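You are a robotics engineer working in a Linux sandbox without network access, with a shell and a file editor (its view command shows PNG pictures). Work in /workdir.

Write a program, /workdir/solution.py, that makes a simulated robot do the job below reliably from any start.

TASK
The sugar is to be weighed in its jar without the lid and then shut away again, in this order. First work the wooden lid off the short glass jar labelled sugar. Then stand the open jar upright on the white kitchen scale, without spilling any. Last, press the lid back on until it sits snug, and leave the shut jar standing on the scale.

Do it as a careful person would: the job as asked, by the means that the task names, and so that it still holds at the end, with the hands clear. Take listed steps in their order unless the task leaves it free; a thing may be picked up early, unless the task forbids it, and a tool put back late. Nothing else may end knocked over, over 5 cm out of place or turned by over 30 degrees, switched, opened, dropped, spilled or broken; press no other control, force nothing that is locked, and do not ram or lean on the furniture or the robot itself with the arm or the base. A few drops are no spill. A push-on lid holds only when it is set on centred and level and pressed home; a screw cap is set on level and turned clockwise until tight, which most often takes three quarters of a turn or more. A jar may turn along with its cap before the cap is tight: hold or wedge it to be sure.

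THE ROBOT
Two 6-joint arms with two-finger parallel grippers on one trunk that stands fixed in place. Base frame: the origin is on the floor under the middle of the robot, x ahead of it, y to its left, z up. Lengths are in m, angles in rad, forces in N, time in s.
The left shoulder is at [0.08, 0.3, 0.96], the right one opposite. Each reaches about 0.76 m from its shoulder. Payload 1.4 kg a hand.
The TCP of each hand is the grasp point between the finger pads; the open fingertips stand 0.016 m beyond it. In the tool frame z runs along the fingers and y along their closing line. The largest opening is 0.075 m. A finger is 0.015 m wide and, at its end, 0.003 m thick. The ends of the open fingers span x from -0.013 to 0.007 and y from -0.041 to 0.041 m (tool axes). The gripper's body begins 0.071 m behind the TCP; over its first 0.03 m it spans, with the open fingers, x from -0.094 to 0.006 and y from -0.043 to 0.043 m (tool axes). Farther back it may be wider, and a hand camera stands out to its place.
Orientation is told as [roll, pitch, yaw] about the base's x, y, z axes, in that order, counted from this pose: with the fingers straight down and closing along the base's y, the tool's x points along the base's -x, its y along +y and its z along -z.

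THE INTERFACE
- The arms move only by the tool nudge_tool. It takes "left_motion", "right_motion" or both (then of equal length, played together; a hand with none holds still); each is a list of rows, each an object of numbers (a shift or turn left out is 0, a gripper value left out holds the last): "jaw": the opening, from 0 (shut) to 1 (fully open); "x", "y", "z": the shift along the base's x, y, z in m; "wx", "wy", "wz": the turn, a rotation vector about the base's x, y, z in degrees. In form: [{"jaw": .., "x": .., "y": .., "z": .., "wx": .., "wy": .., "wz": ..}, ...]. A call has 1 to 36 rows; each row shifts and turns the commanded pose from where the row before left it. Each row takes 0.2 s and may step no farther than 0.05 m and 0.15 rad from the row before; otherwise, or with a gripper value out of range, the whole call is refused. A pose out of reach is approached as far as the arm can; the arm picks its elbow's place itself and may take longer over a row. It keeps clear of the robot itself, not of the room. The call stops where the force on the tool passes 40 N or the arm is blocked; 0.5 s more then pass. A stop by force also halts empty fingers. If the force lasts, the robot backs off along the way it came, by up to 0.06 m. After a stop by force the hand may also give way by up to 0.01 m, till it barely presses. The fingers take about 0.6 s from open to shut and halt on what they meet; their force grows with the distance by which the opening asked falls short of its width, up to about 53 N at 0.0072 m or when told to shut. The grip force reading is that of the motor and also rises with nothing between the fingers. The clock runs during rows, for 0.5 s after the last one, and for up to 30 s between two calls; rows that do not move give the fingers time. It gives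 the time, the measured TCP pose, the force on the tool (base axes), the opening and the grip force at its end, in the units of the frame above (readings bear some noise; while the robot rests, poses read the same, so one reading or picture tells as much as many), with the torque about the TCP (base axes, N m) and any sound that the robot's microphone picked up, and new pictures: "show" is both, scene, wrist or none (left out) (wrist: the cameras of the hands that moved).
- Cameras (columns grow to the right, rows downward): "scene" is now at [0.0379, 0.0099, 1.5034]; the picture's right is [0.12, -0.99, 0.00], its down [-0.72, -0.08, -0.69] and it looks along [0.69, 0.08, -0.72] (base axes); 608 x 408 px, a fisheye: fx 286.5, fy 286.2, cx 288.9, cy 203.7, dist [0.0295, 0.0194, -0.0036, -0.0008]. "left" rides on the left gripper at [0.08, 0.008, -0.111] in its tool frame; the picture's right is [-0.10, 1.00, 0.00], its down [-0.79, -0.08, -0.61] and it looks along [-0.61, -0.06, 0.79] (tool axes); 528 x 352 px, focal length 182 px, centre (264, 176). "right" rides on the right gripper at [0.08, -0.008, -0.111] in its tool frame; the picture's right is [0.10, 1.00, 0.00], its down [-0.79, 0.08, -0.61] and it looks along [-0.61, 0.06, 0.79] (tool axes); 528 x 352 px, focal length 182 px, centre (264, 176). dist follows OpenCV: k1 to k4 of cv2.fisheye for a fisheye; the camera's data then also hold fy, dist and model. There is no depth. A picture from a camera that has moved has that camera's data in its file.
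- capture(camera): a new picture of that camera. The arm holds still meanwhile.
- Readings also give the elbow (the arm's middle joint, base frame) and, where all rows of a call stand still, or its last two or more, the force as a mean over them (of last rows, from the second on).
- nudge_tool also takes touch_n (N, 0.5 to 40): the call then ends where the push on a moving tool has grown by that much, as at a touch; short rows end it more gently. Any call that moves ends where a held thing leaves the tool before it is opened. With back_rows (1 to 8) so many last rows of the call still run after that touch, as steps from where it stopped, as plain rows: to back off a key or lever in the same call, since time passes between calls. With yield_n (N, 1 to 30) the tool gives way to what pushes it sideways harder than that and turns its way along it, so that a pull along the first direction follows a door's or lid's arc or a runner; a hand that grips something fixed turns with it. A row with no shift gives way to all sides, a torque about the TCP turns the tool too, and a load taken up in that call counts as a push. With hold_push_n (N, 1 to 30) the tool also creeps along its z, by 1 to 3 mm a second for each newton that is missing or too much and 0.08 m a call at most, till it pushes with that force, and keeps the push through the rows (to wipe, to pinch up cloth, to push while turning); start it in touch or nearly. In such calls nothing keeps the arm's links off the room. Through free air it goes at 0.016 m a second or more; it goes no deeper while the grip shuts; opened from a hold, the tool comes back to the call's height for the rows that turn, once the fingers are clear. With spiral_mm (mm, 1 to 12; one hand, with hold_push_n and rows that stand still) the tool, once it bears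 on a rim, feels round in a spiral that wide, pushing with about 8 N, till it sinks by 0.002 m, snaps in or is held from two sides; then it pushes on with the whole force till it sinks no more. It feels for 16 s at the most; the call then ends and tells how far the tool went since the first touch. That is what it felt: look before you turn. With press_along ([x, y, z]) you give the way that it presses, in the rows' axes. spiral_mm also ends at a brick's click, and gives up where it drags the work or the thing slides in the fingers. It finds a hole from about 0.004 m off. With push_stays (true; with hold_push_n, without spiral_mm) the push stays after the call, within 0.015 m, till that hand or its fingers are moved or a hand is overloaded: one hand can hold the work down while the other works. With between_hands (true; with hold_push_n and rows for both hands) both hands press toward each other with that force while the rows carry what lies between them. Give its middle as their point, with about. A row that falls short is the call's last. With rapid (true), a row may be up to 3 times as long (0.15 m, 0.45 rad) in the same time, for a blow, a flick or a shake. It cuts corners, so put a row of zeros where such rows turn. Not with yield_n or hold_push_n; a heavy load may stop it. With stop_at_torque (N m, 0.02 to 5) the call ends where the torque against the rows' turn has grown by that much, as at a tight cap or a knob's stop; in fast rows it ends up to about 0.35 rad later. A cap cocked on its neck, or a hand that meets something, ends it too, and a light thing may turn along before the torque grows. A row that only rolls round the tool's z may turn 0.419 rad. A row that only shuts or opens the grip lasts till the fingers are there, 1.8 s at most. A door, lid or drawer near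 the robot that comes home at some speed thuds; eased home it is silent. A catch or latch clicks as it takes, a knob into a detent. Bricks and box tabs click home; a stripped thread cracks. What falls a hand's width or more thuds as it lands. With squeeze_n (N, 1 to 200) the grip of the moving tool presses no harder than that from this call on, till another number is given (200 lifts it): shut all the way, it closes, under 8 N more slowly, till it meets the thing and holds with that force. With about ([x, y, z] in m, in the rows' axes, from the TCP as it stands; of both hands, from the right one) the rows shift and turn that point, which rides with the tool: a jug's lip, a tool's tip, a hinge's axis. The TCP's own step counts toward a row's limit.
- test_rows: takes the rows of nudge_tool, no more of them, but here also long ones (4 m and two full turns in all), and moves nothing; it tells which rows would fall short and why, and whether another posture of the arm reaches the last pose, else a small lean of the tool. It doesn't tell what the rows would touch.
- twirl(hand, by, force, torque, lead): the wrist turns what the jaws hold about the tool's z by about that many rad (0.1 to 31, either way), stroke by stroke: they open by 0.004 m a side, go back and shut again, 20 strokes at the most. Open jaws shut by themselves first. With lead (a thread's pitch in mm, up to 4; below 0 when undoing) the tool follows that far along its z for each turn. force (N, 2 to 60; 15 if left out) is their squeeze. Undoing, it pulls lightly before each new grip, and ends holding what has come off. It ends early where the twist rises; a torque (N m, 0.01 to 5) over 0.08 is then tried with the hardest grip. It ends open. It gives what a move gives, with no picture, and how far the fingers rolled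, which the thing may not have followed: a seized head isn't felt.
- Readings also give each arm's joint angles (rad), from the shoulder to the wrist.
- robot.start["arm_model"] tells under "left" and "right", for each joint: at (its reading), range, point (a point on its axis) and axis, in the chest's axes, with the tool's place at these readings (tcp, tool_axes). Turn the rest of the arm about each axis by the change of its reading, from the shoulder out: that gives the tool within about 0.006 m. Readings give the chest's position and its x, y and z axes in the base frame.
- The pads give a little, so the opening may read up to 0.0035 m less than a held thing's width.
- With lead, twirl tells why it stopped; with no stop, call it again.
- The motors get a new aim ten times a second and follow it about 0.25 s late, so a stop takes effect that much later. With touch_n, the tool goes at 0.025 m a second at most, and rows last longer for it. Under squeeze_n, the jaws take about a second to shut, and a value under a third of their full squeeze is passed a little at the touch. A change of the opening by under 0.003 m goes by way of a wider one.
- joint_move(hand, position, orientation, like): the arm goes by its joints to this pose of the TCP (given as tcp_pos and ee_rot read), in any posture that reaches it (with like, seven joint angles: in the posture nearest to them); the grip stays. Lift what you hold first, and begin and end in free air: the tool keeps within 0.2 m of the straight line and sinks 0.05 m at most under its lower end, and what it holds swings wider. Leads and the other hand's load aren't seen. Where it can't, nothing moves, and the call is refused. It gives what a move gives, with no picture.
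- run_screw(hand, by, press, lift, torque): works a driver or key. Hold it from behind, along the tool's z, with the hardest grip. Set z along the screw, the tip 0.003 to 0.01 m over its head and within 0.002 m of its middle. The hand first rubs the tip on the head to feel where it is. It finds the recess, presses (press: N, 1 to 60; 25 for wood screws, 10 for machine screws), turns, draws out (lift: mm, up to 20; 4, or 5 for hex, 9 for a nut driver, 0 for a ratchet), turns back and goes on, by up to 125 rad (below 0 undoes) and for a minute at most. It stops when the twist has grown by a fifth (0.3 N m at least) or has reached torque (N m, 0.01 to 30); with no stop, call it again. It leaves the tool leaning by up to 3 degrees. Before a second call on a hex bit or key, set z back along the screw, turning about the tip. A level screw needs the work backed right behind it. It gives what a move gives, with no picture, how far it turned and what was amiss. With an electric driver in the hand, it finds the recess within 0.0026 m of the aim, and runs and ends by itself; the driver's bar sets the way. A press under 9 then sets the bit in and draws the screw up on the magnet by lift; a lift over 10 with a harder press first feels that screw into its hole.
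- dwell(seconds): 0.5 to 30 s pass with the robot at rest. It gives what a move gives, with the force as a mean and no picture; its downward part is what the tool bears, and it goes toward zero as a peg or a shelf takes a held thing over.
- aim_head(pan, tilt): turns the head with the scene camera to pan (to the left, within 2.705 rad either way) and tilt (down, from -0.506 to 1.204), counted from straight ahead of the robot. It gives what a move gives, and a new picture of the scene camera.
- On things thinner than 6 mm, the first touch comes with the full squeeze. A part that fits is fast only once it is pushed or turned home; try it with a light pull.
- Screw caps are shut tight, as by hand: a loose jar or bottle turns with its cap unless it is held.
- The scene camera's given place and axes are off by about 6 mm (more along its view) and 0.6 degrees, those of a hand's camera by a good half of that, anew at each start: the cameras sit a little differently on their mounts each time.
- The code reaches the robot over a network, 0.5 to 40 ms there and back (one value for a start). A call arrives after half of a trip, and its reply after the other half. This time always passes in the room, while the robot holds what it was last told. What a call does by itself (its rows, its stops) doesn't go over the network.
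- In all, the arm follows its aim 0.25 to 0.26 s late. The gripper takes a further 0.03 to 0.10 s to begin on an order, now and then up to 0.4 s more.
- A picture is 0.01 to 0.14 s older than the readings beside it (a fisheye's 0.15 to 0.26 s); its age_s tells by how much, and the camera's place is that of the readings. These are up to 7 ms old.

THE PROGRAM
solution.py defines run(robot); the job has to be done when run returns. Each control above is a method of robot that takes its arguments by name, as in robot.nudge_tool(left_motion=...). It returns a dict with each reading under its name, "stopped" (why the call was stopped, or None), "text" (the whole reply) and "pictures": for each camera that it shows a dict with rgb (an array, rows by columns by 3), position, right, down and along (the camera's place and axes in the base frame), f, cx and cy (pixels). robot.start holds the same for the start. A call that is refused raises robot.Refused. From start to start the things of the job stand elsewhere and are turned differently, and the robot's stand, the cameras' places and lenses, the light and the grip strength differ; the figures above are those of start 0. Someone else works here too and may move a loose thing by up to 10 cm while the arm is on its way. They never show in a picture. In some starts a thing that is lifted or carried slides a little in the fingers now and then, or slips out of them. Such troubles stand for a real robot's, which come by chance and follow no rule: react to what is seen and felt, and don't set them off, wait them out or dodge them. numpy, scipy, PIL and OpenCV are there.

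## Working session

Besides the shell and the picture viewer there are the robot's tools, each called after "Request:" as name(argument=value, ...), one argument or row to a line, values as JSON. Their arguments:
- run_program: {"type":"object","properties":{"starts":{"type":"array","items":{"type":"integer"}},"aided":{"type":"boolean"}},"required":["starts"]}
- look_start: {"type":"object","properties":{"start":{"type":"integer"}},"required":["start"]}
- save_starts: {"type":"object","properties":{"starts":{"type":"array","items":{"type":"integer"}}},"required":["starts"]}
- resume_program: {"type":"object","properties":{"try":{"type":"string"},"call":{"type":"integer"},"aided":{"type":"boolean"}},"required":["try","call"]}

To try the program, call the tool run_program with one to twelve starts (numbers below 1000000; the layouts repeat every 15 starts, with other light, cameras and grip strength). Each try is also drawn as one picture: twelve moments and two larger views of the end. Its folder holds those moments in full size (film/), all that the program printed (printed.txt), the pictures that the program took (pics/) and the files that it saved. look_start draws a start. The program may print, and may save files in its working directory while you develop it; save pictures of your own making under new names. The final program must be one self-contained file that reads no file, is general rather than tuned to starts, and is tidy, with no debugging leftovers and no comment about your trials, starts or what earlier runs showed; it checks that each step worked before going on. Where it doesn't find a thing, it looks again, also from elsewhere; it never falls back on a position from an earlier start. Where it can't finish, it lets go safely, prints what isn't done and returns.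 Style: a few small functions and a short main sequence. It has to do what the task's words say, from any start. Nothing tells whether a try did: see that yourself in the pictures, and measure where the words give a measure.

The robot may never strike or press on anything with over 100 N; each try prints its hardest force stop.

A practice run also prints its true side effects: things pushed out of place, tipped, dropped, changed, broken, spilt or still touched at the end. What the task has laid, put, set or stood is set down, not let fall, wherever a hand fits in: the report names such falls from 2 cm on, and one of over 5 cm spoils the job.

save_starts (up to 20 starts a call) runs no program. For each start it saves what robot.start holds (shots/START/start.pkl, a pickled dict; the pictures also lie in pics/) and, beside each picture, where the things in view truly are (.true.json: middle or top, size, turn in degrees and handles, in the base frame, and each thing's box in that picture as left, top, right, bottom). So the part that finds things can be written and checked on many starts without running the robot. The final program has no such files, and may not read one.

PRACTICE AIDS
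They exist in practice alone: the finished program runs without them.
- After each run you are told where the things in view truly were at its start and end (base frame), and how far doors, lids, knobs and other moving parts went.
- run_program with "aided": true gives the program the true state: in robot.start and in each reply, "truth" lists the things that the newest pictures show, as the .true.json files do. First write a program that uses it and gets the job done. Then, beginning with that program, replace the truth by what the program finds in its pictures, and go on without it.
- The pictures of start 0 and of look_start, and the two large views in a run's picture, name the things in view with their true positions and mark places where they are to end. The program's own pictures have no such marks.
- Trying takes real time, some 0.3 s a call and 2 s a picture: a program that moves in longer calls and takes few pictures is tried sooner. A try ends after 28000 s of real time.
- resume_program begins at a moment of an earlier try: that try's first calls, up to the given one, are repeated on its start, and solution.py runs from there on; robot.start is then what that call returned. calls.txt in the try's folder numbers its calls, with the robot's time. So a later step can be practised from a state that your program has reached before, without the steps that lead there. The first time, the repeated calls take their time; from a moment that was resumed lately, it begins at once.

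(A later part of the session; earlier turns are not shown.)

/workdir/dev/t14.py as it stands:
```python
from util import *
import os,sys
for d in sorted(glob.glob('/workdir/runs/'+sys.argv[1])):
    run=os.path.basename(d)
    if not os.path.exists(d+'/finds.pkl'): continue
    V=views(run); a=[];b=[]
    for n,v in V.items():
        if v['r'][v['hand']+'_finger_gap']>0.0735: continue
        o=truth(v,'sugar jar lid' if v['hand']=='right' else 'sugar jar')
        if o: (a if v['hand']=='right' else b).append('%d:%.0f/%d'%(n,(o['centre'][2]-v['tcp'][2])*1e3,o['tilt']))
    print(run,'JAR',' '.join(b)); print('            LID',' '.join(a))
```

Request:
run_program(
  starts=[15,16,17,18,19,20,21,22,23,24,25,26],
  aided=true,
)

```text
start 15: the program ran to its end; ended at 172 s after 155 calls; force stops 0; side effects: none; picture: runs/022_start15/film.png
truly, at the start (base frame, m): sugar jar middle [0.513, -0.002, 0.934], turned 5.0 degrees; kitchen scale pan top [0.58, -0.162, 0.898], turned 0.0 degrees; kitchen scale middle [0.58, -0.18, 0.889], turned 0.0 degrees; cutlery drawer middle [0.698, 0.285, 0.743], slid to 0.0 (shut 0.0, open 0.4); sugar jar lid middle [0.513, -0.002, 0.987], turned 5.0 degrees; left food cupboard door middle [0.513, -0.214, 0.475], turned to 0.0 degrees (shut 0.0, open 95.0); slice of bread middle [0.834, -0.35, 0.893]; side plate middle [0.835, -0.35, 0.89], turned -90.0 degrees; teaspoon middle [0.805, 0.405, 0.887], turned -18.0 degrees
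truly, at the end (base frame, m): sugar jar middle [0.568, -0.153, 0.952], turned 13.0 degrees; kitchen scale pan top [0.58, -0.162, 0.898], turned 0.0 degrees; sugar jar lid middle [0.568, -0.153, 1.005], turned -40.0 degrees; kitchen scale middle [0.58, -0.18, 0.889], turned 0.0 degrees; slice of bread middle [0.834, -0.35, 0.893]; side plate middle [0.835, -0.35, 0.89], turned -90.0 degrees
truly, parts that move: cutlery drawer slides from 0 (shut) to 400 (open) mm: 0 at the start, 0 to 0 on the way, 0 at the end; left food cupboard door turns from 0 (shut) to 95 (open) degrees: 0 at the start, 0 to 0 on the way, 0 at the end; kettle switch turns from 0 (shut) to 14 (open) degrees: 0 at the start, 0 to 0 on the way, 0 at the end
155 Done.

start 16: the program ran to its end; ended at 183 s after 173 calls; force stops 0; side effects: none; picture: runs/022_start16/film.png
truly, at the start (base frame, m): sugar jar middle [0.672, 0.193, 0.934], turned 143.0 degrees; kitchen scale pan top [0.68, -0.112, 0.898], turned 0.0 degrees; sugar jar lid middle [0.672, 0.193, 0.987], turned 143.0 degrees; kitchen scale middle [0.68, -0.13, 0.889], turned 0.0 degrees; kitchen scale tare button middle [0.735, -0.216, 0.899], slid to -0.0 (shut 0.0, open 0.002); cutlery drawer middle [0.798, 0.335, 0.743], slid to 0.0 (shut 0.0, open 0.4)
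truly, at the end (base frame, m): sugar jar middle [0.663, -0.101, 0.952], turned 130.0 degrees; kitchen scale pan top [0.68, -0.112, 0.898], turned 0.0 degrees; sugar jar lid middle [0.663, -0.101, 1.005], turned 78.0 degrees; kitchen scale middle [0.68, -0.13, 0.889], turned 0.0 degrees; kitchen scale tare button middle [0.735, -0.216, 0.899], slid to -0.0 (shut 0.0, open 0.002); slice of bread middle [0.934, -0.3, 0.893]; side plate middle [0.935, -0.3, 0.89], turned -90.0 degrees
truly, parts that move: kitchen scale tare button slides from 0 (shut) to 2 (open) mm: -0 at the start, -0 to -0 on the way, -0 at the end; cutlery drawer slides from 0 (shut) to 400 (open) mm: 0 at the start, 0 to 0 on the way, 0 at the end; kettle switch turns from 0 (shut) to 14 (open) degrees: 0 at the start, 0 to 0 on the way, 0 at the end; toaster browning dial turns from 0 (shut) to 250 (open) degrees: 100 at the start, 100 to 100 on the way, 100 at the end
173 Done.

start 17: the program ran to its end; ended at 168 s after 158 calls; force stops 0; side effects: none; picture: runs/022_start17/film.png
truly, at the start (base frame, m): sugar jar middle [0.67, 0.072, 0.934], turned -42.0 degrees; kitchen scale pan top [0.63, -0.112, 0.898], turned 0.0 degrees; kitchen scale middle [0.63, -0.13, 0.889], turned 0.0 degrees; sugar jar lid middle [0.67, 0.072, 0.987], turned -42.0 degrees; cutlery drawer middle [0.748, 0.335, 0.743], slid to 0.0 (shut 0.0, open 0.4)
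truly, at the end (base frame, m): sugar jar middle [0.609, -0.103, 0.952], turned -43.0 degrees; kitchen scale pan top [0.63, -0.112, 0.898], turned 0.0 degrees; sugar jar lid middle [0.609, -0.103, 1.005], turned -98.0 degrees; kitchen scale middle [0.63, -0.13, 0.889], turned 0.0 degrees; kitchen scale tare button middle [0.685, -0.216, 0.899], slid to -0.0 (shut 0.0, open 0.002); slice of bread middle [0.884, -0.3, 0.893]; side plate middle [0.885, -0.3, 0.89], turned -90.0 degrees
truly, parts that move: cutlery drawer slides from 0 (shut) to 400 (open) mm: 0 at the start, 0 to 0 on the way, 0 at the end; kitchen scale tare button slides from 0 (shut) to 2 (open) mm: -0 at the start, -0 to -0 on the way, -0 at the end; kettle switch turns from 0 (shut) to 14 (open) degrees: 0 at the start, 0 to 0 on the way, 0 at the end
158 Done.

start 18: the program crashed; ended at 86 s after 84 calls; force stops 0; side effects: jar sugar is still touched; picture: runs/022_start18/film.png
truly, at the start (base frame, m): sugar jar middle [0.584, 0.248, 0.934], turned 156.0 degrees; kitchen scale pan top [0.63, -0.062, 0.898], turned 0.0 degrees; sugar jar lid middle [0.584, 0.248, 0.987], turned 156.0 degrees; kitchen scale tare button middle [0.685, -0.166, 0.899], slid to -0.0 (shut 0.0, open 0.002); kitchen scale middle [0.63, -0.08, 0.889], turned 0.0 degrees; cutlery drawer middle [0.748, 0.385, 0.743], slid to 0.0 (shut 0.0, open 0.4)
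truly, at the end (base frame, m): sugar jar middle [0.574, 0.093, 0.934], turned 122.0 degrees; kitchen scale pan top [0.63, -0.062, 0.898], turned 0.0 degrees; sugar jar lid middle [0.577, 0.005, 0.908], turned 90.0 degrees; kitchen scale middle [0.63, -0.08, 0.889], turned 0.0 degrees; cutlery drawer middle [0.748, 0.385, 0.743], slid to 0.0 (shut 0.0, open 0.4); mug middle [0.915, 0.305, 0.927], turned -155.0 degrees; side plate middle [0.885, -0.25, 0.89], turned -90.0 degrees; mug middle [0.885, 0.405, 0.927], turned 170.0 degrees
truly, parts that move: kitchen scale tare button slides from 0 (shut) to 2 (open) mm: -0 at the start, -0 to -0 on the way, -0 at the end; cutlery drawer slides from 0 (shut) to 400 (open) mm: 0 at the start, 0 to 0 on the way, 0 at the end
82 Not finished: the right hand lost its hold
Traceback (most recent call last):
  File "solution.py", line 466, in run
    offset = open_jar(left, right, bench)
  File "solution.py", line 402, in open_jar
    right.go(*stance(foot + [-0.01, -0.12, 0], 50, 78, LID_HEIGHT + 0.04))
    ~~~~~~~~^^^^^^^^^^^^^^^^^^^^^^^^^^^^^^^^^^^^^^^^^^^^^^^^^^^^^^^^^^^^^^
  File "solution.py", line 287, in go
    self.shift(motion, step)
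    ~~~~~~~~~~^^^^^^^^^^^^^^
  File "solution.py", line 280, in shift
    self.play([motion / count] * count)
    ~~~~~~~~~^^^^^^^^^^^^^^^^^^^^^^^^^^
  File "solution.py", line 276, in play
    raise Trouble(f"the {self.name} hand lost its hold")
<run_path>.Trouble: the right hand lost its hold

During handling of the above exception, another exception occurred:

Traceback (most recent call last):
  File "solution.py", line 517, in run
    try: _run(_Rec(robot))
         ~~~~^^^^^^^^^^^^^
  File "solution.py", line 474, in run
    left.look()
    ~~~~~~~~~^^
  File "solution.py", line 499, in _look2
    pic = _look(s); r = LOG[-1]; pos, rot = s.pose(); pic['n'] = len(LOG)
  File "solution.py", line 320, in look
    self.play([{}], show="wrist")
    ~~~~~~~~~^^^^^^^^^^^^^^^^^^^^
  File "solution.py", line 274, in play
    raise Trouble(reply["stopped"])
<run_path>.Trouble: stopped in row 1 (right hand): the held thing left the tool; the commanded pose is now the measured one

start 19: the program ran to its end; ended at 132 s after 116 calls; force stops 0; side effects: jar sugar is still touched; jar sugar/cap is still touched; picture: runs/022_start19/film.png
truly, at the start (base frame, m): sugar jar middle [0.673, 0.11, 0.934], turned -143.0 degrees; kitchen scale pan top [0.63, -0.062, 0.898], turned 0.0 degrees; kitchen scale tare button middle [0.685, -0.166, 0.899], slid to -0.0 (shut 0.0, open 0.002); kitchen scale middle [0.63, -0.08, 0.889], turned 0.0 degrees; sugar jar lid middle [0.673, 0.11, 0.987], turned -143.0 degrees; cutlery drawer middle [0.748, 0.385, 0.743], slid to 0.0 (shut 0.0, open 0.4)
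truly, at the end (base frame, m): sugar jar middle [0.577, 0.098, 0.934], turned -175.0 degrees; sugar jar lid middle [0.577, 0.098, 0.987], turned -175.0 degrees; kitchen scale middle [0.63, -0.08, 0.889], turned 0.0 degrees; cutlery drawer middle [0.748, 0.385, 0.743], slid to 0.0 (shut 0.0, open 0.4); mug middle [0.915, 0.305, 0.927], turned -155.0 degrees; mug middle [0.885, 0.405, 0.927], turned 170.0 degrees
truly, parts that move: kitchen scale tare button slides from 0 (shut) to 2 (open) mm: -0 at the start, -0 to -0 on the way, -0 at the end; cutlery drawer slides from 0 (shut) to 400 (open) mm: 0 at the start, 0 to 0 on the way, 0 at the end; kettle switch turns from 0 (shut) to 14 (open) degrees: 0 at the start, 0 to 0 on the way, 0 at the end
29 Again: the left hand lost its hold
51 Again: the jar slipped
113 Not finished: stopped in row 2 (right hand): the arm was blocked; the commanded pose is now the measured one

start 20: the program ran to its end; ended at 176 s after 162 calls; force stops 0; side effects: none; picture: runs/022_start20/film.png
truly, at the start (base frame, m): sugar jar middle [0.619, 0.2, 0.934], turned 13.0 degrees; kitchen scale pan top [0.63, -0.112, 0.898], turned 0.0 degrees; sugar jar lid middle [0.619, 0.2, 0.987], turned 13.0 degrees; kitchen scale middle [0.63, -0.13, 0.889], turned 0.0 degrees; kitchen scale tare button middle [0.685, -0.216, 0.899], slid to -0.0 (shut 0.0, open 0.002); cutlery drawer middle [0.748, 0.335, 0.743], slid to 0.0 (shut 0.0, open 0.4)
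truly, at the end (base frame, m): sugar jar middle [0.615, -0.102, 0.952], turned -10.0 degrees; kitchen scale pan top [0.63, -0.112, 0.898], turned 0.0 degrees; sugar jar lid middle [0.615, -0.102, 1.005], turned -51.0 degrees; kitchen scale middle [0.63, -0.13, 0.889], turned 0.0 degrees; kitchen scale tare button middle [0.685, -0.216, 0.899], slid to -0.0 (shut 0.0, open 0.002); slice of bread middle [0.884, -0.3, 0.893]; side plate middle [0.885, -0.3, 0.89], turned -90.0 degrees
truly, parts that move: kitchen scale tare button slides from 0 (shut) to 2 (open) mm: -0 at the start, -0 to -0 on the way, -0 at the end; cutlery drawer slides from 0 (shut) to 400 (open) mm: 0 at the start, 0 to 0 on the way, 0 at the end; kettle switch turns from 0 (shut) to 14 (open) degrees: 0 at the start, 0 to 0 on the way, 0 at the end; toaster browning dial turns from 0 (shut) to 250 (open) degrees: 100 at the start, 100 to 100 on the way, 100 at the end
162 Done.

start 21: the program ran to its end; ended at 81 s after 73 calls; force stops 0; side effects: jar sugar is still touched; picture: runs/022_start21/film.png
truly, at the start (base frame, m): sugar jar middle [0.687, 0.116, 0.934], turned -26.0 degrees; kitchen scale pan top [0.58, -0.112, 0.898], turned 0.0 degrees; kitchen scale middle [0.58, -0.13, 0.889], turned 0.0 degrees; cutlery drawer middle [0.698, 0.335, 0.743], slid to 0.0 (shut 0.0, open 0.4); sugar jar lid middle [0.687, 0.116, 0.987], turned -26.0 degrees; slice of bread middle [0.834, -0.3, 0.893]; side plate middle [0.835, -0.3, 0.89], turned -90.0 degrees; egg middle [0.791, -0.513, 0.908], turned 162.0 degrees; left food cupboard door middle [0.513, -0.164, 0.475], turned to 0.0 degrees (shut 0.0, open 95.0)
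truly, at the end (base frame, m): sugar jar middle [0.53, 0.049, 0.934], turned -49.0 degrees; sugar jar lid middle [0.529, 0.049, 0.987], turned -49.0 degrees; kitchen scale middle [0.58, -0.13, 0.889], turned 0.0 degrees; cutlery drawer middle [0.698, 0.335, 0.743], slid to 0.0 (shut 0.0, open 0.4); mug middle [0.865, 0.255, 0.927], turned -155.0 degrees; mug middle [0.835, 0.355, 0.927], turned 170.0 degrees; kettle switch middle [0.963, 0.163, 0.918], turned to 0.0 degrees (shut 0.0, open 14.0)
truly, parts that move: cutlery drawer slides from 0 (shut) to 400 (open) mm: 0 at the start, 0 to 0 on the way, 0 at the end; left food cupboard door turns from 0 (shut) to 95 (open) degrees: 0 at the start, 0 to 0 on the way, 0 at the end; kitchen scale tare button slides from 0 (shut) to 2 (open) mm: -0 at the start, -0 to -0 on the way, -0 at the end; kettle switch turns from 0 (shut) to 14 (open) degrees: 0 at the start, 0 to 0 on the way, 0 at the end; kettle lid turns from 0 (shut) to 82 (open) degrees: -0 at the start, -0 to -0 on the way, -0 at the end
70 Not finished: the right hand found nothing to grip

start 22: the program ran to its end; ended at 184 s after 173 calls; force stops 0; side effects: jar sugar/cap is still touched; picture: runs/022_start22/film.png
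truly, at the start (base frame, m): sugar jar middle [0.581, 0.047, 0.934], turned 81.0 degrees; kitchen scale pan top [0.63, -0.112, 0.898], turned 0.0 degrees; kitchen scale middle [0.63, -0.13, 0.889], turned 0.0 degrees; sugar jar lid middle [0.581, 0.047, 0.987], turned 81.0 degrees; cutlery drawer middle [0.748, 0.335, 0.743], slid to 0.0 (shut 0.0, open 0.4)
truly, at the end (base frame, m): sugar jar middle [0.622, -0.103, 0.952], turned 80.0 degrees; kitchen scale pan top [0.63, -0.112, 0.898], turned 0.0 degrees; sugar jar lid middle [0.624, -0.099, 1.018], turned 20.0 degrees; kitchen scale middle [0.63, -0.13, 0.889], turned 0.0 degrees; slice of bread middle [0.884, -0.3, 0.893]; side plate middle [0.885, -0.3, 0.89], turned -90.0 degrees
truly, parts that move: cutlery drawer slides from 0 (shut) to 400 (open) mm: 0 at the start, 0 to 0 on the way, 0 at the end; kitchen scale tare button slides from 0 (shut) to 2 (open) mm: -0 at the start, -0 to -0 on the way, -0 at the end
27 Again: the jar slipped
170 Not finished: stopped in row 1 (right hand): the arm was blocked; the commanded pose is now the measured one

start 23: the program ran to its end; ended at 160 s after 147 calls; force stops 0; side effects: none; picture: runs/022_start23/film.png
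truly, at the start (base frame, m): sugar jar middle [0.641, 0.111, 0.934], turned 35.0 degrees; kitchen scale pan top [0.58, -0.062, 0.898], turned 0.0 degrees; kitchen scale tare button middle [0.635, -0.166, 0.899], slid to -0.0 (shut 0.0, open 0.002); kitchen scale middle [0.58, -0.08, 0.889], turned 0.0 degrees; sugar jar lid middle [0.641, 0.111, 0.987], turned 35.0 degrees; cutlery drawer middle [0.698, 0.385, 0.743], slid to 0.0 (shut 0.0, open 0.4); egg middle [0.791, -0.463, 0.908], turned 162.0 degrees; slice of bread middle [0.834, -0.25, 0.893]; side plate middle [0.835, -0.25, 0.89], turned -90.0 degrees; cereal bowl middle [0.81, -0.46, 0.914], turned -90.0 degrees
truly, at the end (base frame, m): sugar jar middle [0.569, -0.058, 0.952], turned 24.0 degrees; kitchen scale pan top [0.58, -0.062, 0.898], turned 0.0 degrees; sugar jar lid middle [0.569, -0.058, 1.005], turned -21.0 degrees; kitchen scale middle [0.58, -0.08, 0.889], turned 0.0 degrees; slice of bread middle [0.834, -0.25, 0.893]; side plate middle [0.835, -0.25, 0.89], turned -90.0 degrees
truly, parts that move: kitchen scale tare button slides from 0 (shut) to 2 (open) mm: -0 at the start, -0 to -0 on the way, -0 at the end; cutlery drawer slides from 0 (shut) to 400 (open) mm: 0 at the start, 0 to 0 on the way, 0 at the end; kettle switch turns from 0 (shut) to 14 (open) degrees: 0 at the start, 0 to 0 on the way, 0 at the end
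147 Done.

start 24: the program ran to its end; ended at 161 s after 147 calls; force stops 0; side effects: jar sugar/cap is still touched; picture: runs/022_start24/film.png
truly, at the start (base frame, m): sugar jar middle [0.571, 0.242, 0.934], turned -156.0 degrees; kitchen scale pan top [0.63, -0.062, 0.898], turned 0.0 degrees; sugar jar lid middle [0.571, 0.242, 0.987], turned -156.0 degrees; kitchen scale tare button middle [0.685, -0.166, 0.899], slid to -0.0 (shut 0.0, open 0.002); kitchen scale middle [0.63, -0.08, 0.889], turned 0.0 degrees; cutlery drawer middle [0.748, 0.385, 0.743], slid to 0.0 (shut 0.0, open 0.4)
truly, at the end (base frame, m): sugar jar middle [0.636, -0.043, 0.952], turned -177.0 degrees; kitchen scale pan top [0.63, -0.062, 0.898], turned 0.0 degrees; sugar jar lid middle [0.603, -0.062, 1.013], turned 139.0 degrees; kitchen scale middle [0.63, -0.08, 0.889], turned 0.0 degrees; slice of bread middle [0.884, -0.25, 0.893]; side plate middle [0.885, -0.25, 0.89], turned -90.0 degrees
truly, parts that move: kitchen scale tare button slides from 0 (shut) to 2 (open) mm: -0 at the start, -0 to -0 on the way, -0 at the end; cutlery drawer slides from 0 (shut) to 400 (open) mm: 0 at the start, 0 to 0 on the way, 0 at the end; kettle switch turns from 0 (shut) to 14 (open) degrees: 0 at the start, 0 to 0 on the way, 0 at the end
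144 Not finished: stopped in row 17 (right hand): the arm was blocked; the commanded pose is now the measured one

start 25: the program ran to its end; ended at 168 s after 151 calls; force stops 0; side effects: none; picture: runs/022_start25/film.png
truly, at the start (base frame, m): sugar jar middle [0.641, 0.103, 0.934], turned 87.0 degrees; kitchen scale pan top [0.68, -0.062, 0.898], turned 0.0 degrees; sugar jar lid middle [0.641, 0.103, 0.987], turned 87.0 degrees; kitchen scale middle [0.68, -0.08, 0.889], turned 0.0 degrees; kitchen scale tare button middle [0.735, -0.166, 0.899], slid to -0.0 (shut 0.0, open 0.002); cutlery drawer middle [0.798, 0.385, 0.743], slid to 0.0 (shut 0.0, open 0.4)
truly, at the end (base frame, m): sugar jar middle [0.668, -0.054, 0.952], turned 77.0 degrees; kitchen scale pan top [0.68, -0.062, 0.898], turned 0.0 degrees; sugar jar lid middle [0.668, -0.054, 1.005], turned 30.0 degrees; kitchen scale middle [0.68, -0.08, 0.889], turned 0.0 degrees; kitchen scale tare button middle [0.735, -0.166, 0.899], slid to -0.0 (shut 0.0, open 0.002); slice of bread middle [0.934, -0.25, 0.893]; side plate middle [0.935, -0.25, 0.89], turned -90.0 degrees
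truly, parts that move: kitchen scale tare button slides from 0 (shut) to 2 (open) mm: -0 at the start, -0 to -0 on the way, -0 at the end; cutlery drawer slides from 0 (shut) to 400 (open) mm: 0 at the start, 0 to 0 on the way, 0 at the end; kettle switch turns from 0 (shut) to 14 (open) degrees: 0 at the start, 0 to 0 on the way, 0 at the end
151 Done.

start 26: the program ran to its end; ended at 178 s after 169 calls; force stops 0; side effects: none; picture: runs/022_start26/film.png
truly, at the start (base frame, m): sugar jar middle [0.676, 0.093, 0.934], turned -146.0 degrees; kitchen scale pan top [0.68, -0.062, 0.898], turned 0.0 degrees; kitchen scale middle [0.68, -0.08, 0.889], turned 0.0 degrees; sugar jar lid middle [0.676, 0.093, 0.987], turned -146.0 degrees; kitchen scale tare button middle [0.735, -0.166, 0.899], slid to -0.0 (shut 0.0, open 0.002); cutlery drawer middle [0.798, 0.385, 0.743], slid to 0.0 (shut 0.0, open 0.4)
truly, at the end (base frame, m): sugar jar middle [0.662, -0.053, 0.952], turned -156.0 degrees; kitchen scale pan top [0.68, -0.062, 0.898], turned 0.0 degrees; sugar jar lid middle [0.662, -0.053, 1.005], turned 154.0 degrees; kitchen scale middle [0.68, -0.08, 0.889], turned 0.0 degrees; kitchen scale tare button middle [0.735, -0.166, 0.899], slid to -0.0 (shut 0.0, open 0.002); slice of bread middle [0.934, -0.25, 0.893]; side plate middle [0.935, -0.25, 0.89], turned -90.0 degrees
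truly, parts that move: kitchen scale tare button slides from 0 (shut) to 2 (open) mm: -0 at the start, -0 to -0 on the way, -0 at the end; cutlery drawer slides from 0 (shut) to 400 (open) mm: 0 at the start, 0 to 0 on the way, 0 at the end; kettle switch turns from 0 (shut) to 14 (open) degrees: 0 at the start, 0 to 0 on the way, 0 at the end
169 Done.
```

```bash
cd /workdir/dev; python t14.py '022*'; for s in 18 21; do echo == $s; tail -n 22 ../runs/022_start$s/debug.txt | cut -c1-230 | sed 's/array//g'; done; python util.py 022_start18 74 84;  python util.py 022_start21 64 72
```

```text
022_start15 JAR 26:-13/1 29:-12/0 33:-12/0 95:-14/1 105:-17/1
            LID 69:-2/2 119:-3/3 122:-1/0 130:-2/0 137:-2/1 145:-1/0 150:-2/0
022_start16 JAR 31:-15/1 34:-15/1 45:-13/0 112:-21/1 122:-22/2
            LID 90:-1/1 135:-1/1 138:0/0 145:-1/0 151:-1/1 165:-1/1 168:0/0
022_start17 JAR 24:-14/1 27:-13/1 35:-13/1 97:-11/0 107:-12/0
            LID 75:-7/3 116:-6/2 119:-6/0 124:-5/0 134:-7/0 149:-6/1 153:-6/0
022_start18 JAR 30:-10/0 33:-10/0 43:-8/1
            LID 81:1/0
022_start19 JAR 24:-13/1 27:-13/1 50:-14/1 73:-13/0 76:-13/0 81:-12/2 115:32/0
            LID 116:-6/0
022_start20 JAR 26:-12/1 29:-12/0 40:-12/1 103:-13/1 113:-16/1
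            LID 79:-1/0 127:-1/1 131:-1/1 137:-1/0 143:-2/0 153:-0/0 157:-1/0
022_start21 JAR 26:-14/1 29:-13/1 40:-13/0 72:33/1
            LID 73:-13/1
022_start22 JAR 23:-16/1 26:-16/0 47:-14/1 50:-14/0 55:-13/1 125:-18/1 135:-20/2
            LID 103:-6/0 144:-21/12 147:-20/13 152:-21/13 156:-20/14 173:-19/4
022_start23 JAR 25:-10/0 28:-10/0 36:-10/1 97:-10/2 107:-11/2
            LID 68:-2/3 116:-1/4 119:-1/0 127:-2/0 130:-1/0 138:-1/0 142:-1/0
022_start24 JAR 27:-15/0 30:-15/0 40:-15/1 94:-18/1 104:-20/2
            LID 69:-4/2 113:-4/7 116:-5/8 123:-5/8 132:-4/8 143:-3/12 147:-4/14
022_start25 JAR 26:-13/1 29:-12/1 34:-12/1 99:-13/1 109:-14/1
            LID 77:-5/0 118:-4/2 121:-3/1 125:-4/1 130:-4/1 142:-2/1 146:-3/0
022_start26 JAR 34:-14/0 37:-15/0 43:-14/0 110:-21/4 120:-23/1
            LID 83:-7/1 129:-5/3 132:-4/0 139:-5/0 147:-4/0 160:-3/1 164:-4/0
== 18
       find_lid [599.5 255.3 879.8] 1.014 0.991
25 fetch/close_in left t 30 [592.2 253.8 943.2] az -4 th 67.7 roll 0.1 turn [ 0.2 -2.2  1.4] gap 0.0752 [('jar', ([585., 248., 880.]), 0), ('lid', ([585., 248., 880.]), 0)]
30 fetch/carry left t 35 [592.2 254.6 954.2] az -5 th 67.4 roll -0.1 turn [ 0.3 -1.9  1.1] gap 0.0705 [('jar', ([585., 248., 890.]), 0), ('lid', ([585., 248., 890.]), 0)]
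       find_lid [599.  253.9 889.6] 0.805 0.816
33 fetch/carry left t 37 [592.7 257.  955.5] az -4 th 67.6 roll 0.0 turn [ 0.2 -1.9  1.5] gap 0.0705 [('jar', ([585., 249., 892.]), 0), ('lid', ([585., 250., 892.]), 0)]
       find_lid [599.8 256.6 891.4] 0.747 0.76
43 fetch/carry left t 47 [587.7 105.5 956.5] az -40 th 68.2 roll -0.2 turn [ 0.3 -1.8  1.9] gap 0.07 [('jar', ([577.,  97., 894.]), 1), ('lid', ([576.,  98., 894.]), 1)]
       find_lid [592.  102.3 892.3] 0.669 0.81
48 fetch left t 52 [587.5 103.4 943. ] az -40 th 67.7 roll 0.0 turn [ 0.2 -2.2  1.9] gap 0.075 [('jar', ([576.,  95., 880.]), 0), ('lid', ([576.,  95., 880.]), 0)]
       find_lid [591.4  99.7 878.1] 0.775 0.825
56 open_jar/close_in right t 62 [ 550.3  -18.4 1055. ] az 68 th 76.6 roll 1.0 turn [-0.7  1.  -1.2] gap 0.0748 [('jar', ([574.,  93., 880.]), 0), ('lid', ([574.,  93., 880.]), 0)]
       find_lid [576.6  94.  878.6] 0.924 0.805
59 open_jar/close_in right t 65 [553.8  32.9 996.9] az 70 th 78.0 roll -0.0 turn [-0.9  0.8 -0.9] gap 0.0748 [('jar', ([574.,  93., 880.]), 0), ('lid', ([574.,  93., 880.]), 0)]
       find_lid [575.5  93.5 879.6] 0.782 0.84
63 open_jar/close_in right t 68 [566.1  65.6 989.5] az 70 th 78.3 roll -0.3 turn [-0.8  0.4 -1. ] gap 0.0748 [('jar', ([574.,  93., 880.]), 0), ('lid', ([574.,  93., 880.]), 0)]
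       find_lid [576.3  93.1 881.1] 0.804 0.93
73 open_jar/close_in right t 76 [572.2  86.7 985.9] az 70 th 77.5 roll 0.6 turn [-1.   1.  -0.8] gap 0.0748 [('jar', ([574.,  93., 880.]), 0), ('lid', ([574.,  93., 880.]), 0)]
   !! 79 open_jar/go None ['heard: pop']
81 open_jar right t 82 [ 573.8   86.8 1020.7] az 70 th 77.4 roll 1.0 turn [-1.   1.1 -0.7] gap 0.0692 [('jar', ([574.,  93., 880.]), 0), ('lid', ([575.,  94., 915.]), 0)]
       find_lid [575.3  92.2 915.7] 0.947 0.821
82 Not finished: the right hand lost its hold
   !! 84 look stopped in row 1 (right hand): the held thing left the tool; the commanded pose is now the measured one ['stopped in row 1 (right hand): the held thing left the tool; the commanded pose is now the measured one']
== 21
       find_lid [698.6 113.9 880.8] 0.919 1.0
17 fetch/close_in left t 24 [669.7 122.8 944.2] az -16 th 67.8 roll -0.0 turn [-1.1 -0.1  1.1] gap 0.0749 [('jar', ([687., 116., 880.]), 0), ('lid', ([687., 116., 880.]), 0)]
       find_lid [696.5 115.2 880.5] 0.89 0.982
20 fetch/close_in left t 27 [690.8 116.9 947.2] az -16 th 68.4 roll 0.1 turn [-1.  -0.4  1. ] gap 0.0749 [('jar', ([687., 116., 880.]), 0), ('lid', ([687., 116., 880.]), 0)]
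26 fetch/carry left t 33 [689.2 117.9 950.9] az -16 th 66.8 roll 0.2 turn [-0.8  0.1  0.9] gap 0.0705 [('jar', ([685., 116., 883.]), 1), ('lid', ([686., 116., 883.]), 1)]
       find_lid [694.6 115.3 884.2] 0.774 0.797
29 fetch/carry left t 35 [689.2 116.9 955.7] az -16 th 67.5 roll -0.1 turn [-0.8  0.4  1. ] gap 0.0705 [('jar', ([686., 115., 889.]), 1), ('lid', ([687., 115., 889.]), 1)]
       find_lid [695.  114.7 890. ] 0.754 0.805
40 fetch/carry left t 46 [540.   44.  959.8] az -40 th 68.2 roll 0.2 turn [-0.5  0.2  1. ] gap 0.0705 [('jar', ([535.,  42., 893.]), 0), ('lid', ([535.,  42., 893.]), 0)]
       find_lid [543.8  39.5 893.8] 0.691 0.812
46 fetch left t 53 [537.8  44.4 948.9] az -40 th 68.6 roll 0.2 turn [-0.7  0.1  0.9] gap 0.0749 [('jar', ([528.,  45., 880.]), 0), ('lid', ([528.,  45., 880.]), 0)]
       find_lid [537.4  42.9 880.2] 0.724 0.836
56 open_jar/close_in right t 65 [ 498.2  -74.7 1062.9] az 69 th 78.1 roll -1.9 turn [-0.3 -1.9  0.3] gap 0.0746 [('jar', ([527.,  43., 880.]), 0), ('lid', ([527.,  43., 880.]), 0)]
       find_lid [553.8  96.5 867.4] 0.868 0.829
59 open_jar/close_in right t 69 [531.4  35.4 989.4] az 70 th 78.1 roll -0.2 turn [-0.3 -1.9  0.3] gap 0.0746 [('jar', ([527.,  43., 880.]), 0), ('lid', ([527.,  43., 880.]), 0)]
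       find_lid [556.6 105.7 891.4] 0.483 0.534
64 open_jar/close_in right t 73 [ 547.5   77.8 1001. ] az 70 th 78.1 roll 0.3 turn [-0.2 -1.9  0.2] gap 0.0746 [('jar', ([527.,  43., 880.]), 0), ('lid', ([527.,  43., 880.]), 0)]
       find_lid [546.8  97.5 889.9] 0.525 0.595
69 open_jar/close_in right t 77 [541.   91.3 996.7] az 71 th 77.4 roll 0.6 turn [-0.4 -1.1  0.8] gap 0.0746 [('jar', ([528.,  46., 880.]), 0), ('lid', ([528.,  46., 880.]), 0)]
70 Not finished: the right hand found nothing to grip
72  left t 80 [532.4  49.6 901.2] az -40 th 90.3 roll -0.5 turn [-0.9 -0.   0.4] gap 0.0705 [('jar', ([530.,  49., 880.]), 1), ('lid', ([529.,  49., 880.]), 1)]
73  right t 81 [538.1  97.1 999.5] az 71 th 78.2 roll -0.3 turn [-0.5 -0.7  1.1] gap 0.0 [('jar', ([530.,  49., 880.]), 1), ('lid', ([529.,  49., 880.]), 1)]
74 open_jar/close_in/grip r 3 d [0. 0. 0.] [0. 0. 0.] at [572.   88.5 991.2] th 78.8 lead [-2.2  0.4 13.3] [ 0.6 -0.2  0. ] F [ 2.4  1.8 -0.2] 0.0692 54.9  
75 open_jar/go r 2 d [ 4.4  2.4 22.6] [ 1.9 -3.7  0.1] at [572.4  88.7 991.7] th 79.0 lead [ 1.9  2.6 35.4] [ 2.3 -3.8  0.2] F [ 2.1  1.6 -0.4] 0.0692 55.2  
76 open_jar/go r 1 d [0.3 0.3 2.7] [ 0.1 -0.9  0.1] at [572.6  88.1 991.9] th 79.0 lead [ 2.   3.4 37.9] [ 2.4 -4.6  0.3] F [-0.5 -0.5 -2. ] 0.0692 54.8  
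77 open_jar/go r 1 d [0.3 0.2 2.7] [ 0.7  1.  -0.2] at [572.6  88.  992.4] th 79.0 lead [ 2.3  3.8 40.1] [ 3.  -3.8  0.2] F [ 3.   3.  -1.8] 0.0692 54.5  
78 open_jar/go r 1 d [0.3 0.3 2.7] [-0.6 -2.7  0.5] at [571.9  88.9 992.7] th 79.0 lead [ 3.2  3.1 42.4] [ 2.5 -6.2  0.6] F [ 5.5  3.1 -2.1] 0.0692 55.0  
79 open_jar/go r 1 d [0.2 0.2 2.7] [ 1.4  2.8 -0.6] at [ 574.5   90.2 1011.9] th 81.6 lead [ 0.9  2.  25.9] [ 1.5 -2.4  0.1] F [ 1.   1.3 -3.5] 0.0692 55.0 pop 
80 open_jar/go r 1 d [-3.1 -2.5  5.4] [-3.3  3.   0. ] at [ 573.1   89.2 1026.1] th 78.8 lead [-0.8  0.5 17.1] [ 0.5 -1.1 -0.1] F [ 5.7  3.4 -2. ] 0.0692 54.6  
81 open_jar/look r 1 d [0. 0. 0.] [0. 0. 0.] at [ 573.    89.4 1026. ] th 78.8 lead [-0.7  0.3 17.2] [ 0.6 -1.1 -0.2] F [ 1.2  0.6 -2.3] 0.0692 54.7  
82 open_jar/go r 6 d [ -11.1 -118.     1. ] [  0.4   0.2 -20.1] at [ 560.8  -26.3 1035.8] th 79.2 lead [ 0.4 -2.   8.5] [ 0.5 -0.6 -1. ] F [8.5 3.  0.7] 0.0584 0.0  
84 look l 1 d [0. 0. 0.] [0. 0. 0.] at [578.   98.  891.9] th 88.6 lead [ -6.8   2.6 -35. ] [0.9 5.8 0.4] F [-0.1 -0.3  0. ] 0.0696 54.8  stopped in row 1 (right hand): the held thing left the tool;
64 open_jar/close_in/look r 1 d [0. 0. 0.] [0. 0. 0.] at [545.1  77.9 999.3] th 77.6 lead [-1.3  3.6 -2.1] [-0.3  0.7  0.6] F [1.6 0.4 0.9] 0.0746 0.0  
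65 _jar/close_in/reach/go r 1 d [-2.2 13.3 -1.9] [-0.1 -0.1  0.1] at [541.9  87.3 995.7] th 77.4 lead [-0.3  7.6 -0.4] [-0.3  0.2  0.5] F [-7.  -5.7  0. ] 0.0746 0.0  
66 _jar/close_in/reach/go r 1 d [0.1 3.8 1.5] [-0.  -0.7  0.1] at [541.7  87.7 996. ] th 77.0 lead [ 0.  10.9  0.9] [ 0.  -0.6  0.6] F [-2.1 -4.2  1.7] 0.0746 0.1  
67 _jar/close_in/reach/go r 1 d [0.3 3.4 1.2] [ 0.3 -0.8  0.1] at [542.2  89.7 995.9] th 77.0 lead [-0.2 12.3  2.2] [ 0.4 -1.3  0.6] F [-2.7 -4.   2.4] 0.0746 0.0  
68 _jar/close_in/reach/go r 1 d [-0.2  1.4  1.3] [ 0.4 -0.7 -0. ] at [542.   91.  996.5] th 77.4 lead [-0.2 12.3  2.9] [ 0.5 -1.3  0.3] F [-4.7 -5.6  1.6] 0.0746 0.0  
69 open_jar/close_in/look r 1 d [0. 0. 0.] [0. 0. 0.] at [542.   90.9 996.6] th 77.4 lead [-0.2 12.4  2.8] [ 0.5 -1.3  0.4] F [-1.2 -3.3  1.9] 0.0746 0.1  
70 open_jar/close_in/grip r 3 d [0. 0. 0.] [0. 0. 0.] at [ 541.3   96.3 1000.7] th 78.5 lead [ 0.5  7.  -1.3] [-0.1  0.2  0.1] F [-1.4 -2.   1.2] 0.0 36.3  
72 look l 1 d [0. 0. 0.] [0. 0. 0.] at [531.3  49.  898.7] th 89.7 lead [ -8.9  -3.8 -27.3] [ 2.3  5.1 -0.9] F [-0.5  1.8  4. ] 0.0705 53.1  
```

View /workdir/runs/022_start18/film.png

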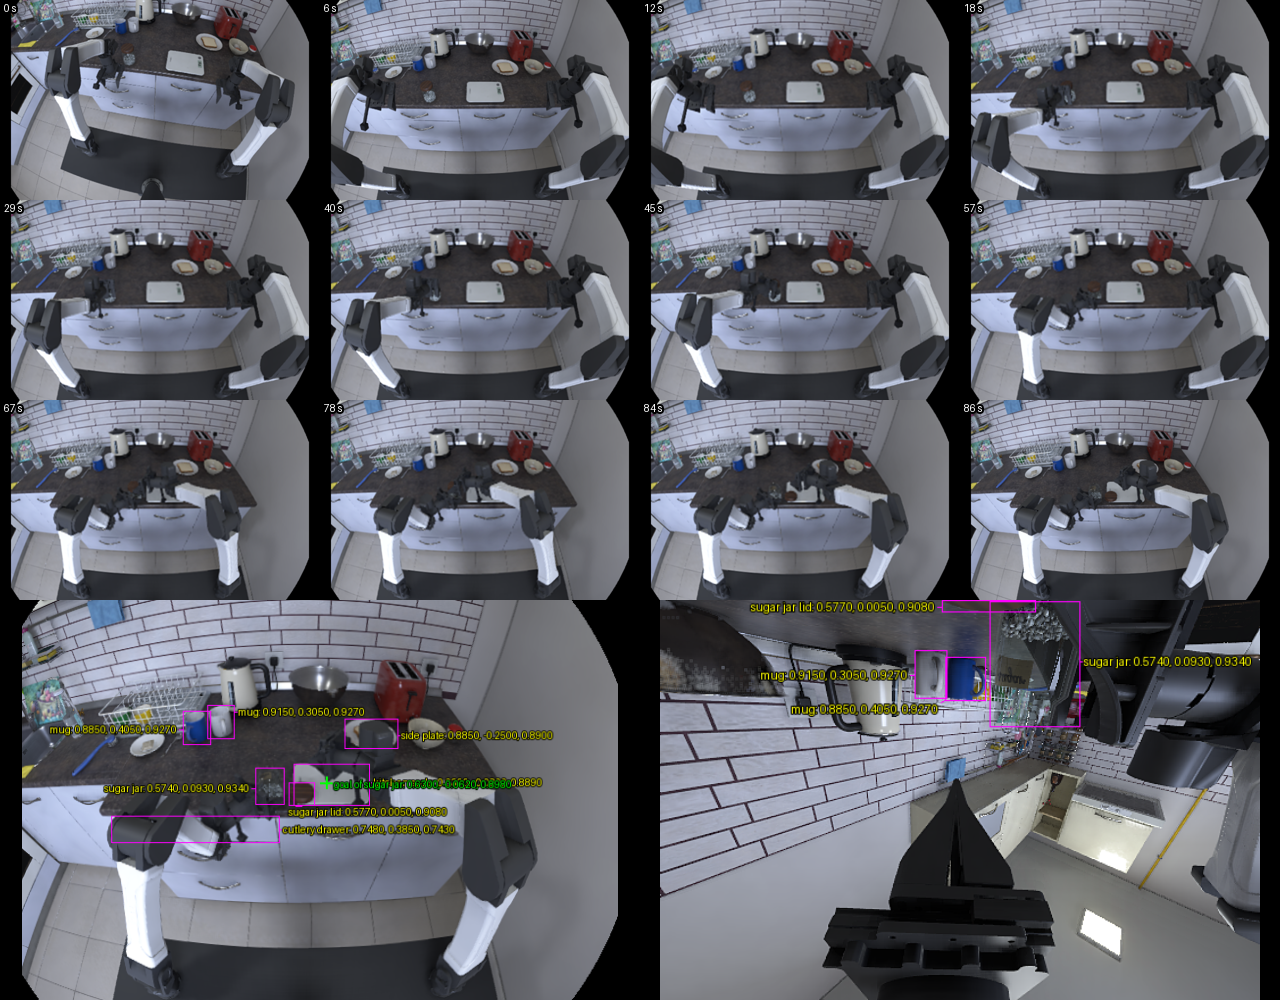

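```bash
cd /workdir/dev; python util.py 022_start19 25 53 | cut -c1-200; python util.py 022_start19 100 114| cut -c1-200; grep -E "right t|find_lid" ../runs/022_start19/debug.txt | tail -n 9 | cut -c1-230 | sed 's/array//g'
```

```text
25 fetch/carry/go l 1 d [0.1 0.4 6.1] [ 0.2 -0.7 -0. ] at [675.7 107.9 955.2] th 67.0 lead [11.8 -4.7 59. ] [-2.7 -7.7 -0.1] F [-0.1  0.2 -6.7] 0.0711 57.1  
26 fetch/carry/reach/go l 1 d [0. 0. 0.] [0. 0. 0.] at [675.7 107.9 955.2] th 67.2 lead [11.8 -4.7 59. ] [-2.7 -7.6  0.1] F [ 1.2  0.1 -6.2] 0.0711 56.7  
27 fetch/carry/look l 1 d [0. 0. 0.] [0. 0. 0.] at [675.8 107.9 955.3] th 67.2 lead [11.7 -4.7 58.9] [-2.7 -7.6  0.1] F [ 0.2  0.5 -5.5] 0.0711 57.7  
28 fetch/carry/go l 2 d [-18.1  -2.3   0.7] [-0.5 -0.1 -4.2] at [659.5 104.3 965.1] th 68.0 lead [10.  -3.4 49.8] [-2.5 -7.  -0.8] F [ 8.7 -2.1 -2.8] 0.0711 56.5  
29 fetch/carry/go l 3 d [-20.2  -1.2  -8.6] [ 0.5  0.2 -5.5] at [647.5  98.  995.9] th 73.5 lead [ 1.8  1.7 10.4] [-0.7 -1.4 -0.5] F [ 7.3 -3.1  0.1] 0.0673 56.2  
30 back_off/release/bear l 5 d [ -8.8   3.1 -43.2] [2.1 6.9 0.1] at [647.1  98.2 994.1] th 73.3 lead [ -6.6   4.5 -31. ] [ 1.3  5.3 -0.1] F [-0.2 -0.6  2.3] 0.0673 56.0  
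31 back_off/release l 3 d [0. 0. 0.] [0. 0. 0.] at [643.   99.3 979. ] th 70.4 lead [ -2.5   3.4 -15.9] [ 0.4  2.5 -0.2] F [-0.4 -0.5  1.7] 0.0751 0.1  
32 back_off/go l 4 d [-55.3  26.2  32.5] [-1.5 -2.4 -0.5] at [585.4 128.3 987.5] th 69.9 lead [-0.1  0.6  8.2] [-0.7 -0.6 -0.4] F [ 7.  -1.6  0.1] 0.0751 0.1  
33 fetch/rest/go l 10 d [-228.6  226.4   79.9] [10.7 45.6 24. ] at [ 356.   352.3 1073.4] th 24.3 lead [0.6 3.  2.2] [-0.2 -0.   0.3] F [-0.7 -0.8 -2.9] 0.0751 0.1  
35 fetch/go l 8 d [ 165.6 -214.3  -11.1] [ -6.7 -43.1 -17. ] at [ 520.8  141.2 1069.7] th 68.3 lead [ 1.5 -0.2 -5.3] [ 0.1  0.6 -0.3] F [-1.8  1.3  1.8] 0.0751 0.2  
36 fetch/close_in/look l 1 d [0. 0. 0.] [0. 0. 0.] at [ 520.7  141.1 1069.6] th 68.3 lead [ 1.6 -0.1 -5.2] [ 0.1  0.6 -0.3] F [-0.4  0.8  2. ] 0.0751 0.1  
37 etch/close_in/reach/go l 7 d [  59.6  -20.6 -106.8] [ 0.2  0.6 -0.3] at [577.4 121.8 954.3] th 66.8 lead [ 4.5 -1.4  3.3] [-0.3 -0.2 -0.5] F [-2.5  0.9  1.3] 0.0751 0.1  
38 fetch/close_in/look l 1 d [0. 0. 0.] [0. 0. 0.] at [577.3 121.3 954.4] th 66.8 lead [ 4.6 -0.9  3.2] [-0.3 -0.2 -0.5] F [-3.6  0.8  0. ] 0.0751 0.2  
39 etch/close_in/reach/go l 2 d [ 34.9 -11.5  -9.4] [-0.1 -0.2  0.4] at [614.  107.9 950.3] th 67.9 lead [ 2.7  1.  -2.1] [-0.1  0.6 -0.1] F [-8.9  3.2 -0.3] 0.0751 0.0  
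40 etch/close_in/reach/go l 1 d [ 1.5  1.4 -8.7] [1.1 0.6 0.5] at [615.6 110.5 941.3] th 66.9 lead [ 2.7 -0.2 -1.8] [ 0.1  0.5 -0. ] F [-8.   2.5  0.5] 0.0751 0.1  
41 etch/close_in/reach/go l 1 d [-0.1 -1.2  0.3] [ 0.2 -0.2  0. ] at [615.3 109.4 941.5] th 66.9 lead [ 2.9 -0.4 -1.8] [0.3 0.3 0.1] F [-3.7  2.1  1.5] 0.0751 0.1  
42 fetch/close_in/look l 1 d [0. 0. 0.] [0. 0. 0.] at [615.3 109.4 941.5] th 66.9 lead [ 2.9 -0.4 -1.8] [0.3 0.3 0.1] F [-4.7  1.3  0. ] 0.0751 0.0  
43 etch/close_in/reach/go l 2 d [20.1 -8.2  0.4] [ 0.1  0.1 -0.2] at [635.7 101.2 942.4] th 67.1 lead [ 2.5 -0.3 -2.2] [ 0.4  0.6 -0. ] F [-9.1  3.3  0.5] 0.0751 0.0  
44 fetch/close_in/look l 1 d [0. 0. 0.] [0. 0. 0.] at [636.  101.2 942.8] th 67.2 lead [ 2.2 -0.3 -2.6] [ 0.4  0.7 -0. ] F [-5.8  2.2  0.6] 0.0751 0.0  
45 fetch/close_in/grip l 3 d [0. 0. 0.] [0. 0. 0.] at [636.  101.1 942.9] th 67.0 lead [ 2.2 -0.2 -2.7] [ 0.2  0.7 -0.1] F [-5.6  2.4  0.9] 0.0692 56.7  
46 fetch/carry/go l 6 d [11.9 -4.3 51.2] [-2.2 -6.2 -0. ] at [635.9 100.6 945.9] th 66.3 lead [14.3 -4.  45.4] [-2.4 -6.2 -0.1] F [-0.7  0.  -7.2] 0.0692 56.8  
47 fetch/carry/reach/go l 1 d [0. 0. 0.] [0. 0. 0.] at [636.1 101.1 945.6] th 66.2 lead [14.1 -4.5 45.7] [-2.4 -6.3 -0.1] F [-1.6  0.9 -5.1] 0.0692 56.6  
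48 fetch/carry/reach/go l 1 d [-0.5  0.   8.4] [-0.4 -0.5 -0. ] at [636.3 102.  946.8] th 66.1 lead [13.4 -5.4 52.9] [-2.8 -7.  -0.2] F [ 3.6  0.2 -4.9] 0.0692 56.9  
49 fetch/carry/reach/go l 1 d [-0.7 -0.9  7.2] [-0.4 -0.7 -0. ] at [636.1 101.  951.6] th 66.4 lead [12.8 -5.3 55.2] [-3.1 -7.3 -0.3] F [ 2.1 -0.2 -4.6] 0.0692 57.0  
50 fetch/carry/look l 1 d [0. 0. 0.] [0. 0. 0.] at [636.1 100.9 951.6] th 66.4 lead [12.8 -5.2 55.2] [-3.1 -7.3 -0.2] F [ 1.7 -0.4 -4.7] 0.0692 57.0  
51 fetch/carry/go l 1 d [ 0.4 -0.2  3.9] [-0.4 -0.8 -0.1] at [643.1  98.8 979.1] th 70.8 lead [ 6.2 -3.3 31.6] [-2.  -4.  -0.4] F [ 0.4 -0.2 -4. ] 0.0699 0.1  
52 back_off/release/bear l 5 d [-10.2   3.6 -42.3] [ 2.3  6.7 -0. ] at [642.6  98.2 977.9] th 70.6 lead [-3.5  0.9 -9.5] [ 0.2  2.6 -0.3] F [-5.   2.3 -1.2] 0.0675 56.5  
53 back_off/release l 3 d [0. 0. 0.] [0. 0. 0.] at [640.5  99.  974.6] th 69.6 lead [-1.4  0.1 -6.2] [-0.   1.5 -0.3] F [ 2.5 -0.5  0.3] 0.075 0.0  
100 _jar/close_in/reach/go r 1 d [ 2.3  2.  -0.9] [0.3 0.  0.1] at [ 551.5   85.4 1017. ] th 83.3 lead [1.6 1.8 2.3] [0.3 0.8 0.2] F [-5.3 -2.3  0.3] 0.0751 0.0  
101 open_jar/close_in/look r 1 d [0. 0. 0.] [0. 0. 0.] at [ 551.5   85.4 1017.1] th 83.4 lead [1.6 1.8 2.2] [0.3 0.8 0.3] F [-4.3 -2.8 -0.4] 0.0751 0.1  
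102 _jar/close_in/reach/go r 2 d [ 7.7 22.   1.7] [ 0.5  0.3 -0. ] at [ 560.1  106.4 1021.7] th 84.3 lead [ 0.7  2.8 -0.6] [-0.   1.6  0.1] F [-7.8 -4.5 -0.9] 0.0751 0.1  
103 _jar/close_in/reach/go r 1 d [-1.1  1.2 -3.1] [-0.3  0.9 -0.1] at [ 559.5  107.8 1020.1] th 83.9 lead [ 0.2  2.6 -2.1] [-0.2  1.8 -0.1] F [-5.  -3.9  0.2] 0.0751 0.1  
104 _jar/close_in/reach/go r 1 d [-0.5 -0.2 -1.5] [-0.2  0.2 -0.3] at [ 560.2  108.3 1018.1] th 83.4 lead [-1.   1.9 -1.5] [-0.1  1.4  0. ] F [-5.5 -3.2 -0.1] 0.0751 0.0  
105 _jar/close_in/reach/go r 1 d [-1.2 -0.7  0.5] [ 0.  -0.5  0.1] at [ 560.1  108.9 1019.7] th 83.7 lead [-2.   0.6 -2.6] [-0.3  1.2  0.1] F [5.7 3.2 0.3] 0.0751 0.1  
106 _jar/close_in/reach/go r 1 d [-1.1 -1.3 -1.1] [-0.2 -0.2  0.1] at [ 558.5  107.8 1013.3] th 83.1 lead [-1.5  0.4  2.7] [-0.1  0.3  0.2] F [5.7 3.4 0.7] 0.0751 0.0  
107 _jar/close_in/reach/go r 1 d [ 0.5 -0.2  5.3] [ 0.3 -0.8  0.1] at [ 558.6  108.  1012.8] th 83.1 lead [-1.1 -0.   8.6] [ 0.3 -0.1  0.2] F [-2.  -1.5 -0.1] 0.0751 0.0  
108 _jar/close_in/reach/go r 1 d [ 0.4 -0.4  5.8] [ 0.3 -0.5  0. ] at [ 559.   107.6 1014.9] th 83.4 lead [-1.  -0.  12.3] [ 0.4 -0.3  0.2] F [ 3.8  2.1 -0.9] 0.0751 0.1  
109 _jar/close_in/reach/go r 1 d [ 0.  -0.   3.7] [ 0.1 -0.2  0. ] at [ 558.9  107.7 1015.7] th 83.4 lead [-0.9 -0.1 15.3] [ 0.7 -0.4  0.3] F [ 4.2  2.3 -0.9] 0.0751 0.0  
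110 _jar/close_in/reach/go r 1 d [ 0.1 -0.1  2.9] [ 0.2 -0.1  0. ] at [ 558.5  107.7 1016. ] th 83.3 lead [-0.4 -0.2 17.9] [ 0.9 -0.7  0.3] F [-0.2 -0.9 -2.2] 0.0751 0.1  
111 open_jar/close_in/look r 1 d [0. 0. 0.] [0. 0. 0.] at [ 559.1  107.5 1017.4] th 83.6 lead [-1.  -0.  16.5] [ 0.8 -0.4  0.3] F [ 2.5  0.8 -2. ] 0.0751 0.0  
112 open_jar/close_in/grip r 3 d [0. 0. 0.] [0. 0. 0.] at [ 558.8  107.6 1017.2] th 83.5 lead [-0.7 -0.1 16.7] [ 0.7 -0.5  0.3] F [0.7 0.2 0. ] 0.0698 56.7  
113 open_jar/go r 2 d [ 2.1  2.1 23.7] [ 2.2 -3.4  0.2] at [ 559.3  106.7 1016.1] th 83.5 lead [ 0.9  2.9 41.6] [ 3.  -3.9  0.6] F [-0.3  0.4  0.5] 0.0698 56.3  stopped in row 2 (right hand): the arm 
       find_lid [585.5  91.7 880. ] 0.611 0.695
96 open_jar/close_in right t 114 [ 528.7  -24.  1047.7] az 72 th 74.1 roll 6.7 turn [-1.3  7.8  0.4] gap 0.0751 [('jar', ([577.,  98., 880.]), 0), ('lid', ([577.,  98., 880.]), 0)]
       find_lid [552.4 116.8 887.8] 0.765 0.783
98 open_jar/close_in right t 116 [ 528.8   52.5 1010.7] az 71 th 76.8 roll -1.1 turn [-2.9  7.4  0.9] gap 0.0751 [('jar', ([577.,  98., 880.]), 0), ('lid', ([577.,  98., 880.]), 0)]
       find_lid [547.7 110.9 886.4] 0.801 0.906
101 open_jar/close_in right t 119 [537.9  81.9 994.3] az 70 th 77.7 roll -0.6 turn [-3.3  7.1  0.9] gap 0.0751 [('jar', ([577.,  98., 880.]), 0), ('lid', ([577.,  98., 880.]), 0)]
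       find_lid [547.9 110.7 886.9] 0.876 0.921
111 open_jar/close_in right t 127 [545.6 103.7 993.8] az 70 th 77.7 roll -0.2 turn [-3.5  7.1  0.9] gap 0.0751 [('jar', ([577.,  98., 880.]), 0), ('lid', ([577.,  98., 880.]), 0)]
116  right t 132 [546.1 102.9 992.9] az 70 th 77.7 roll 0.1 turn [-3.4  7.2  0.8] gap 0.0698 [('jar', ([577.,  98., 880.]), 0), ('lid', ([577.,  98., 880.]), 0)]
```

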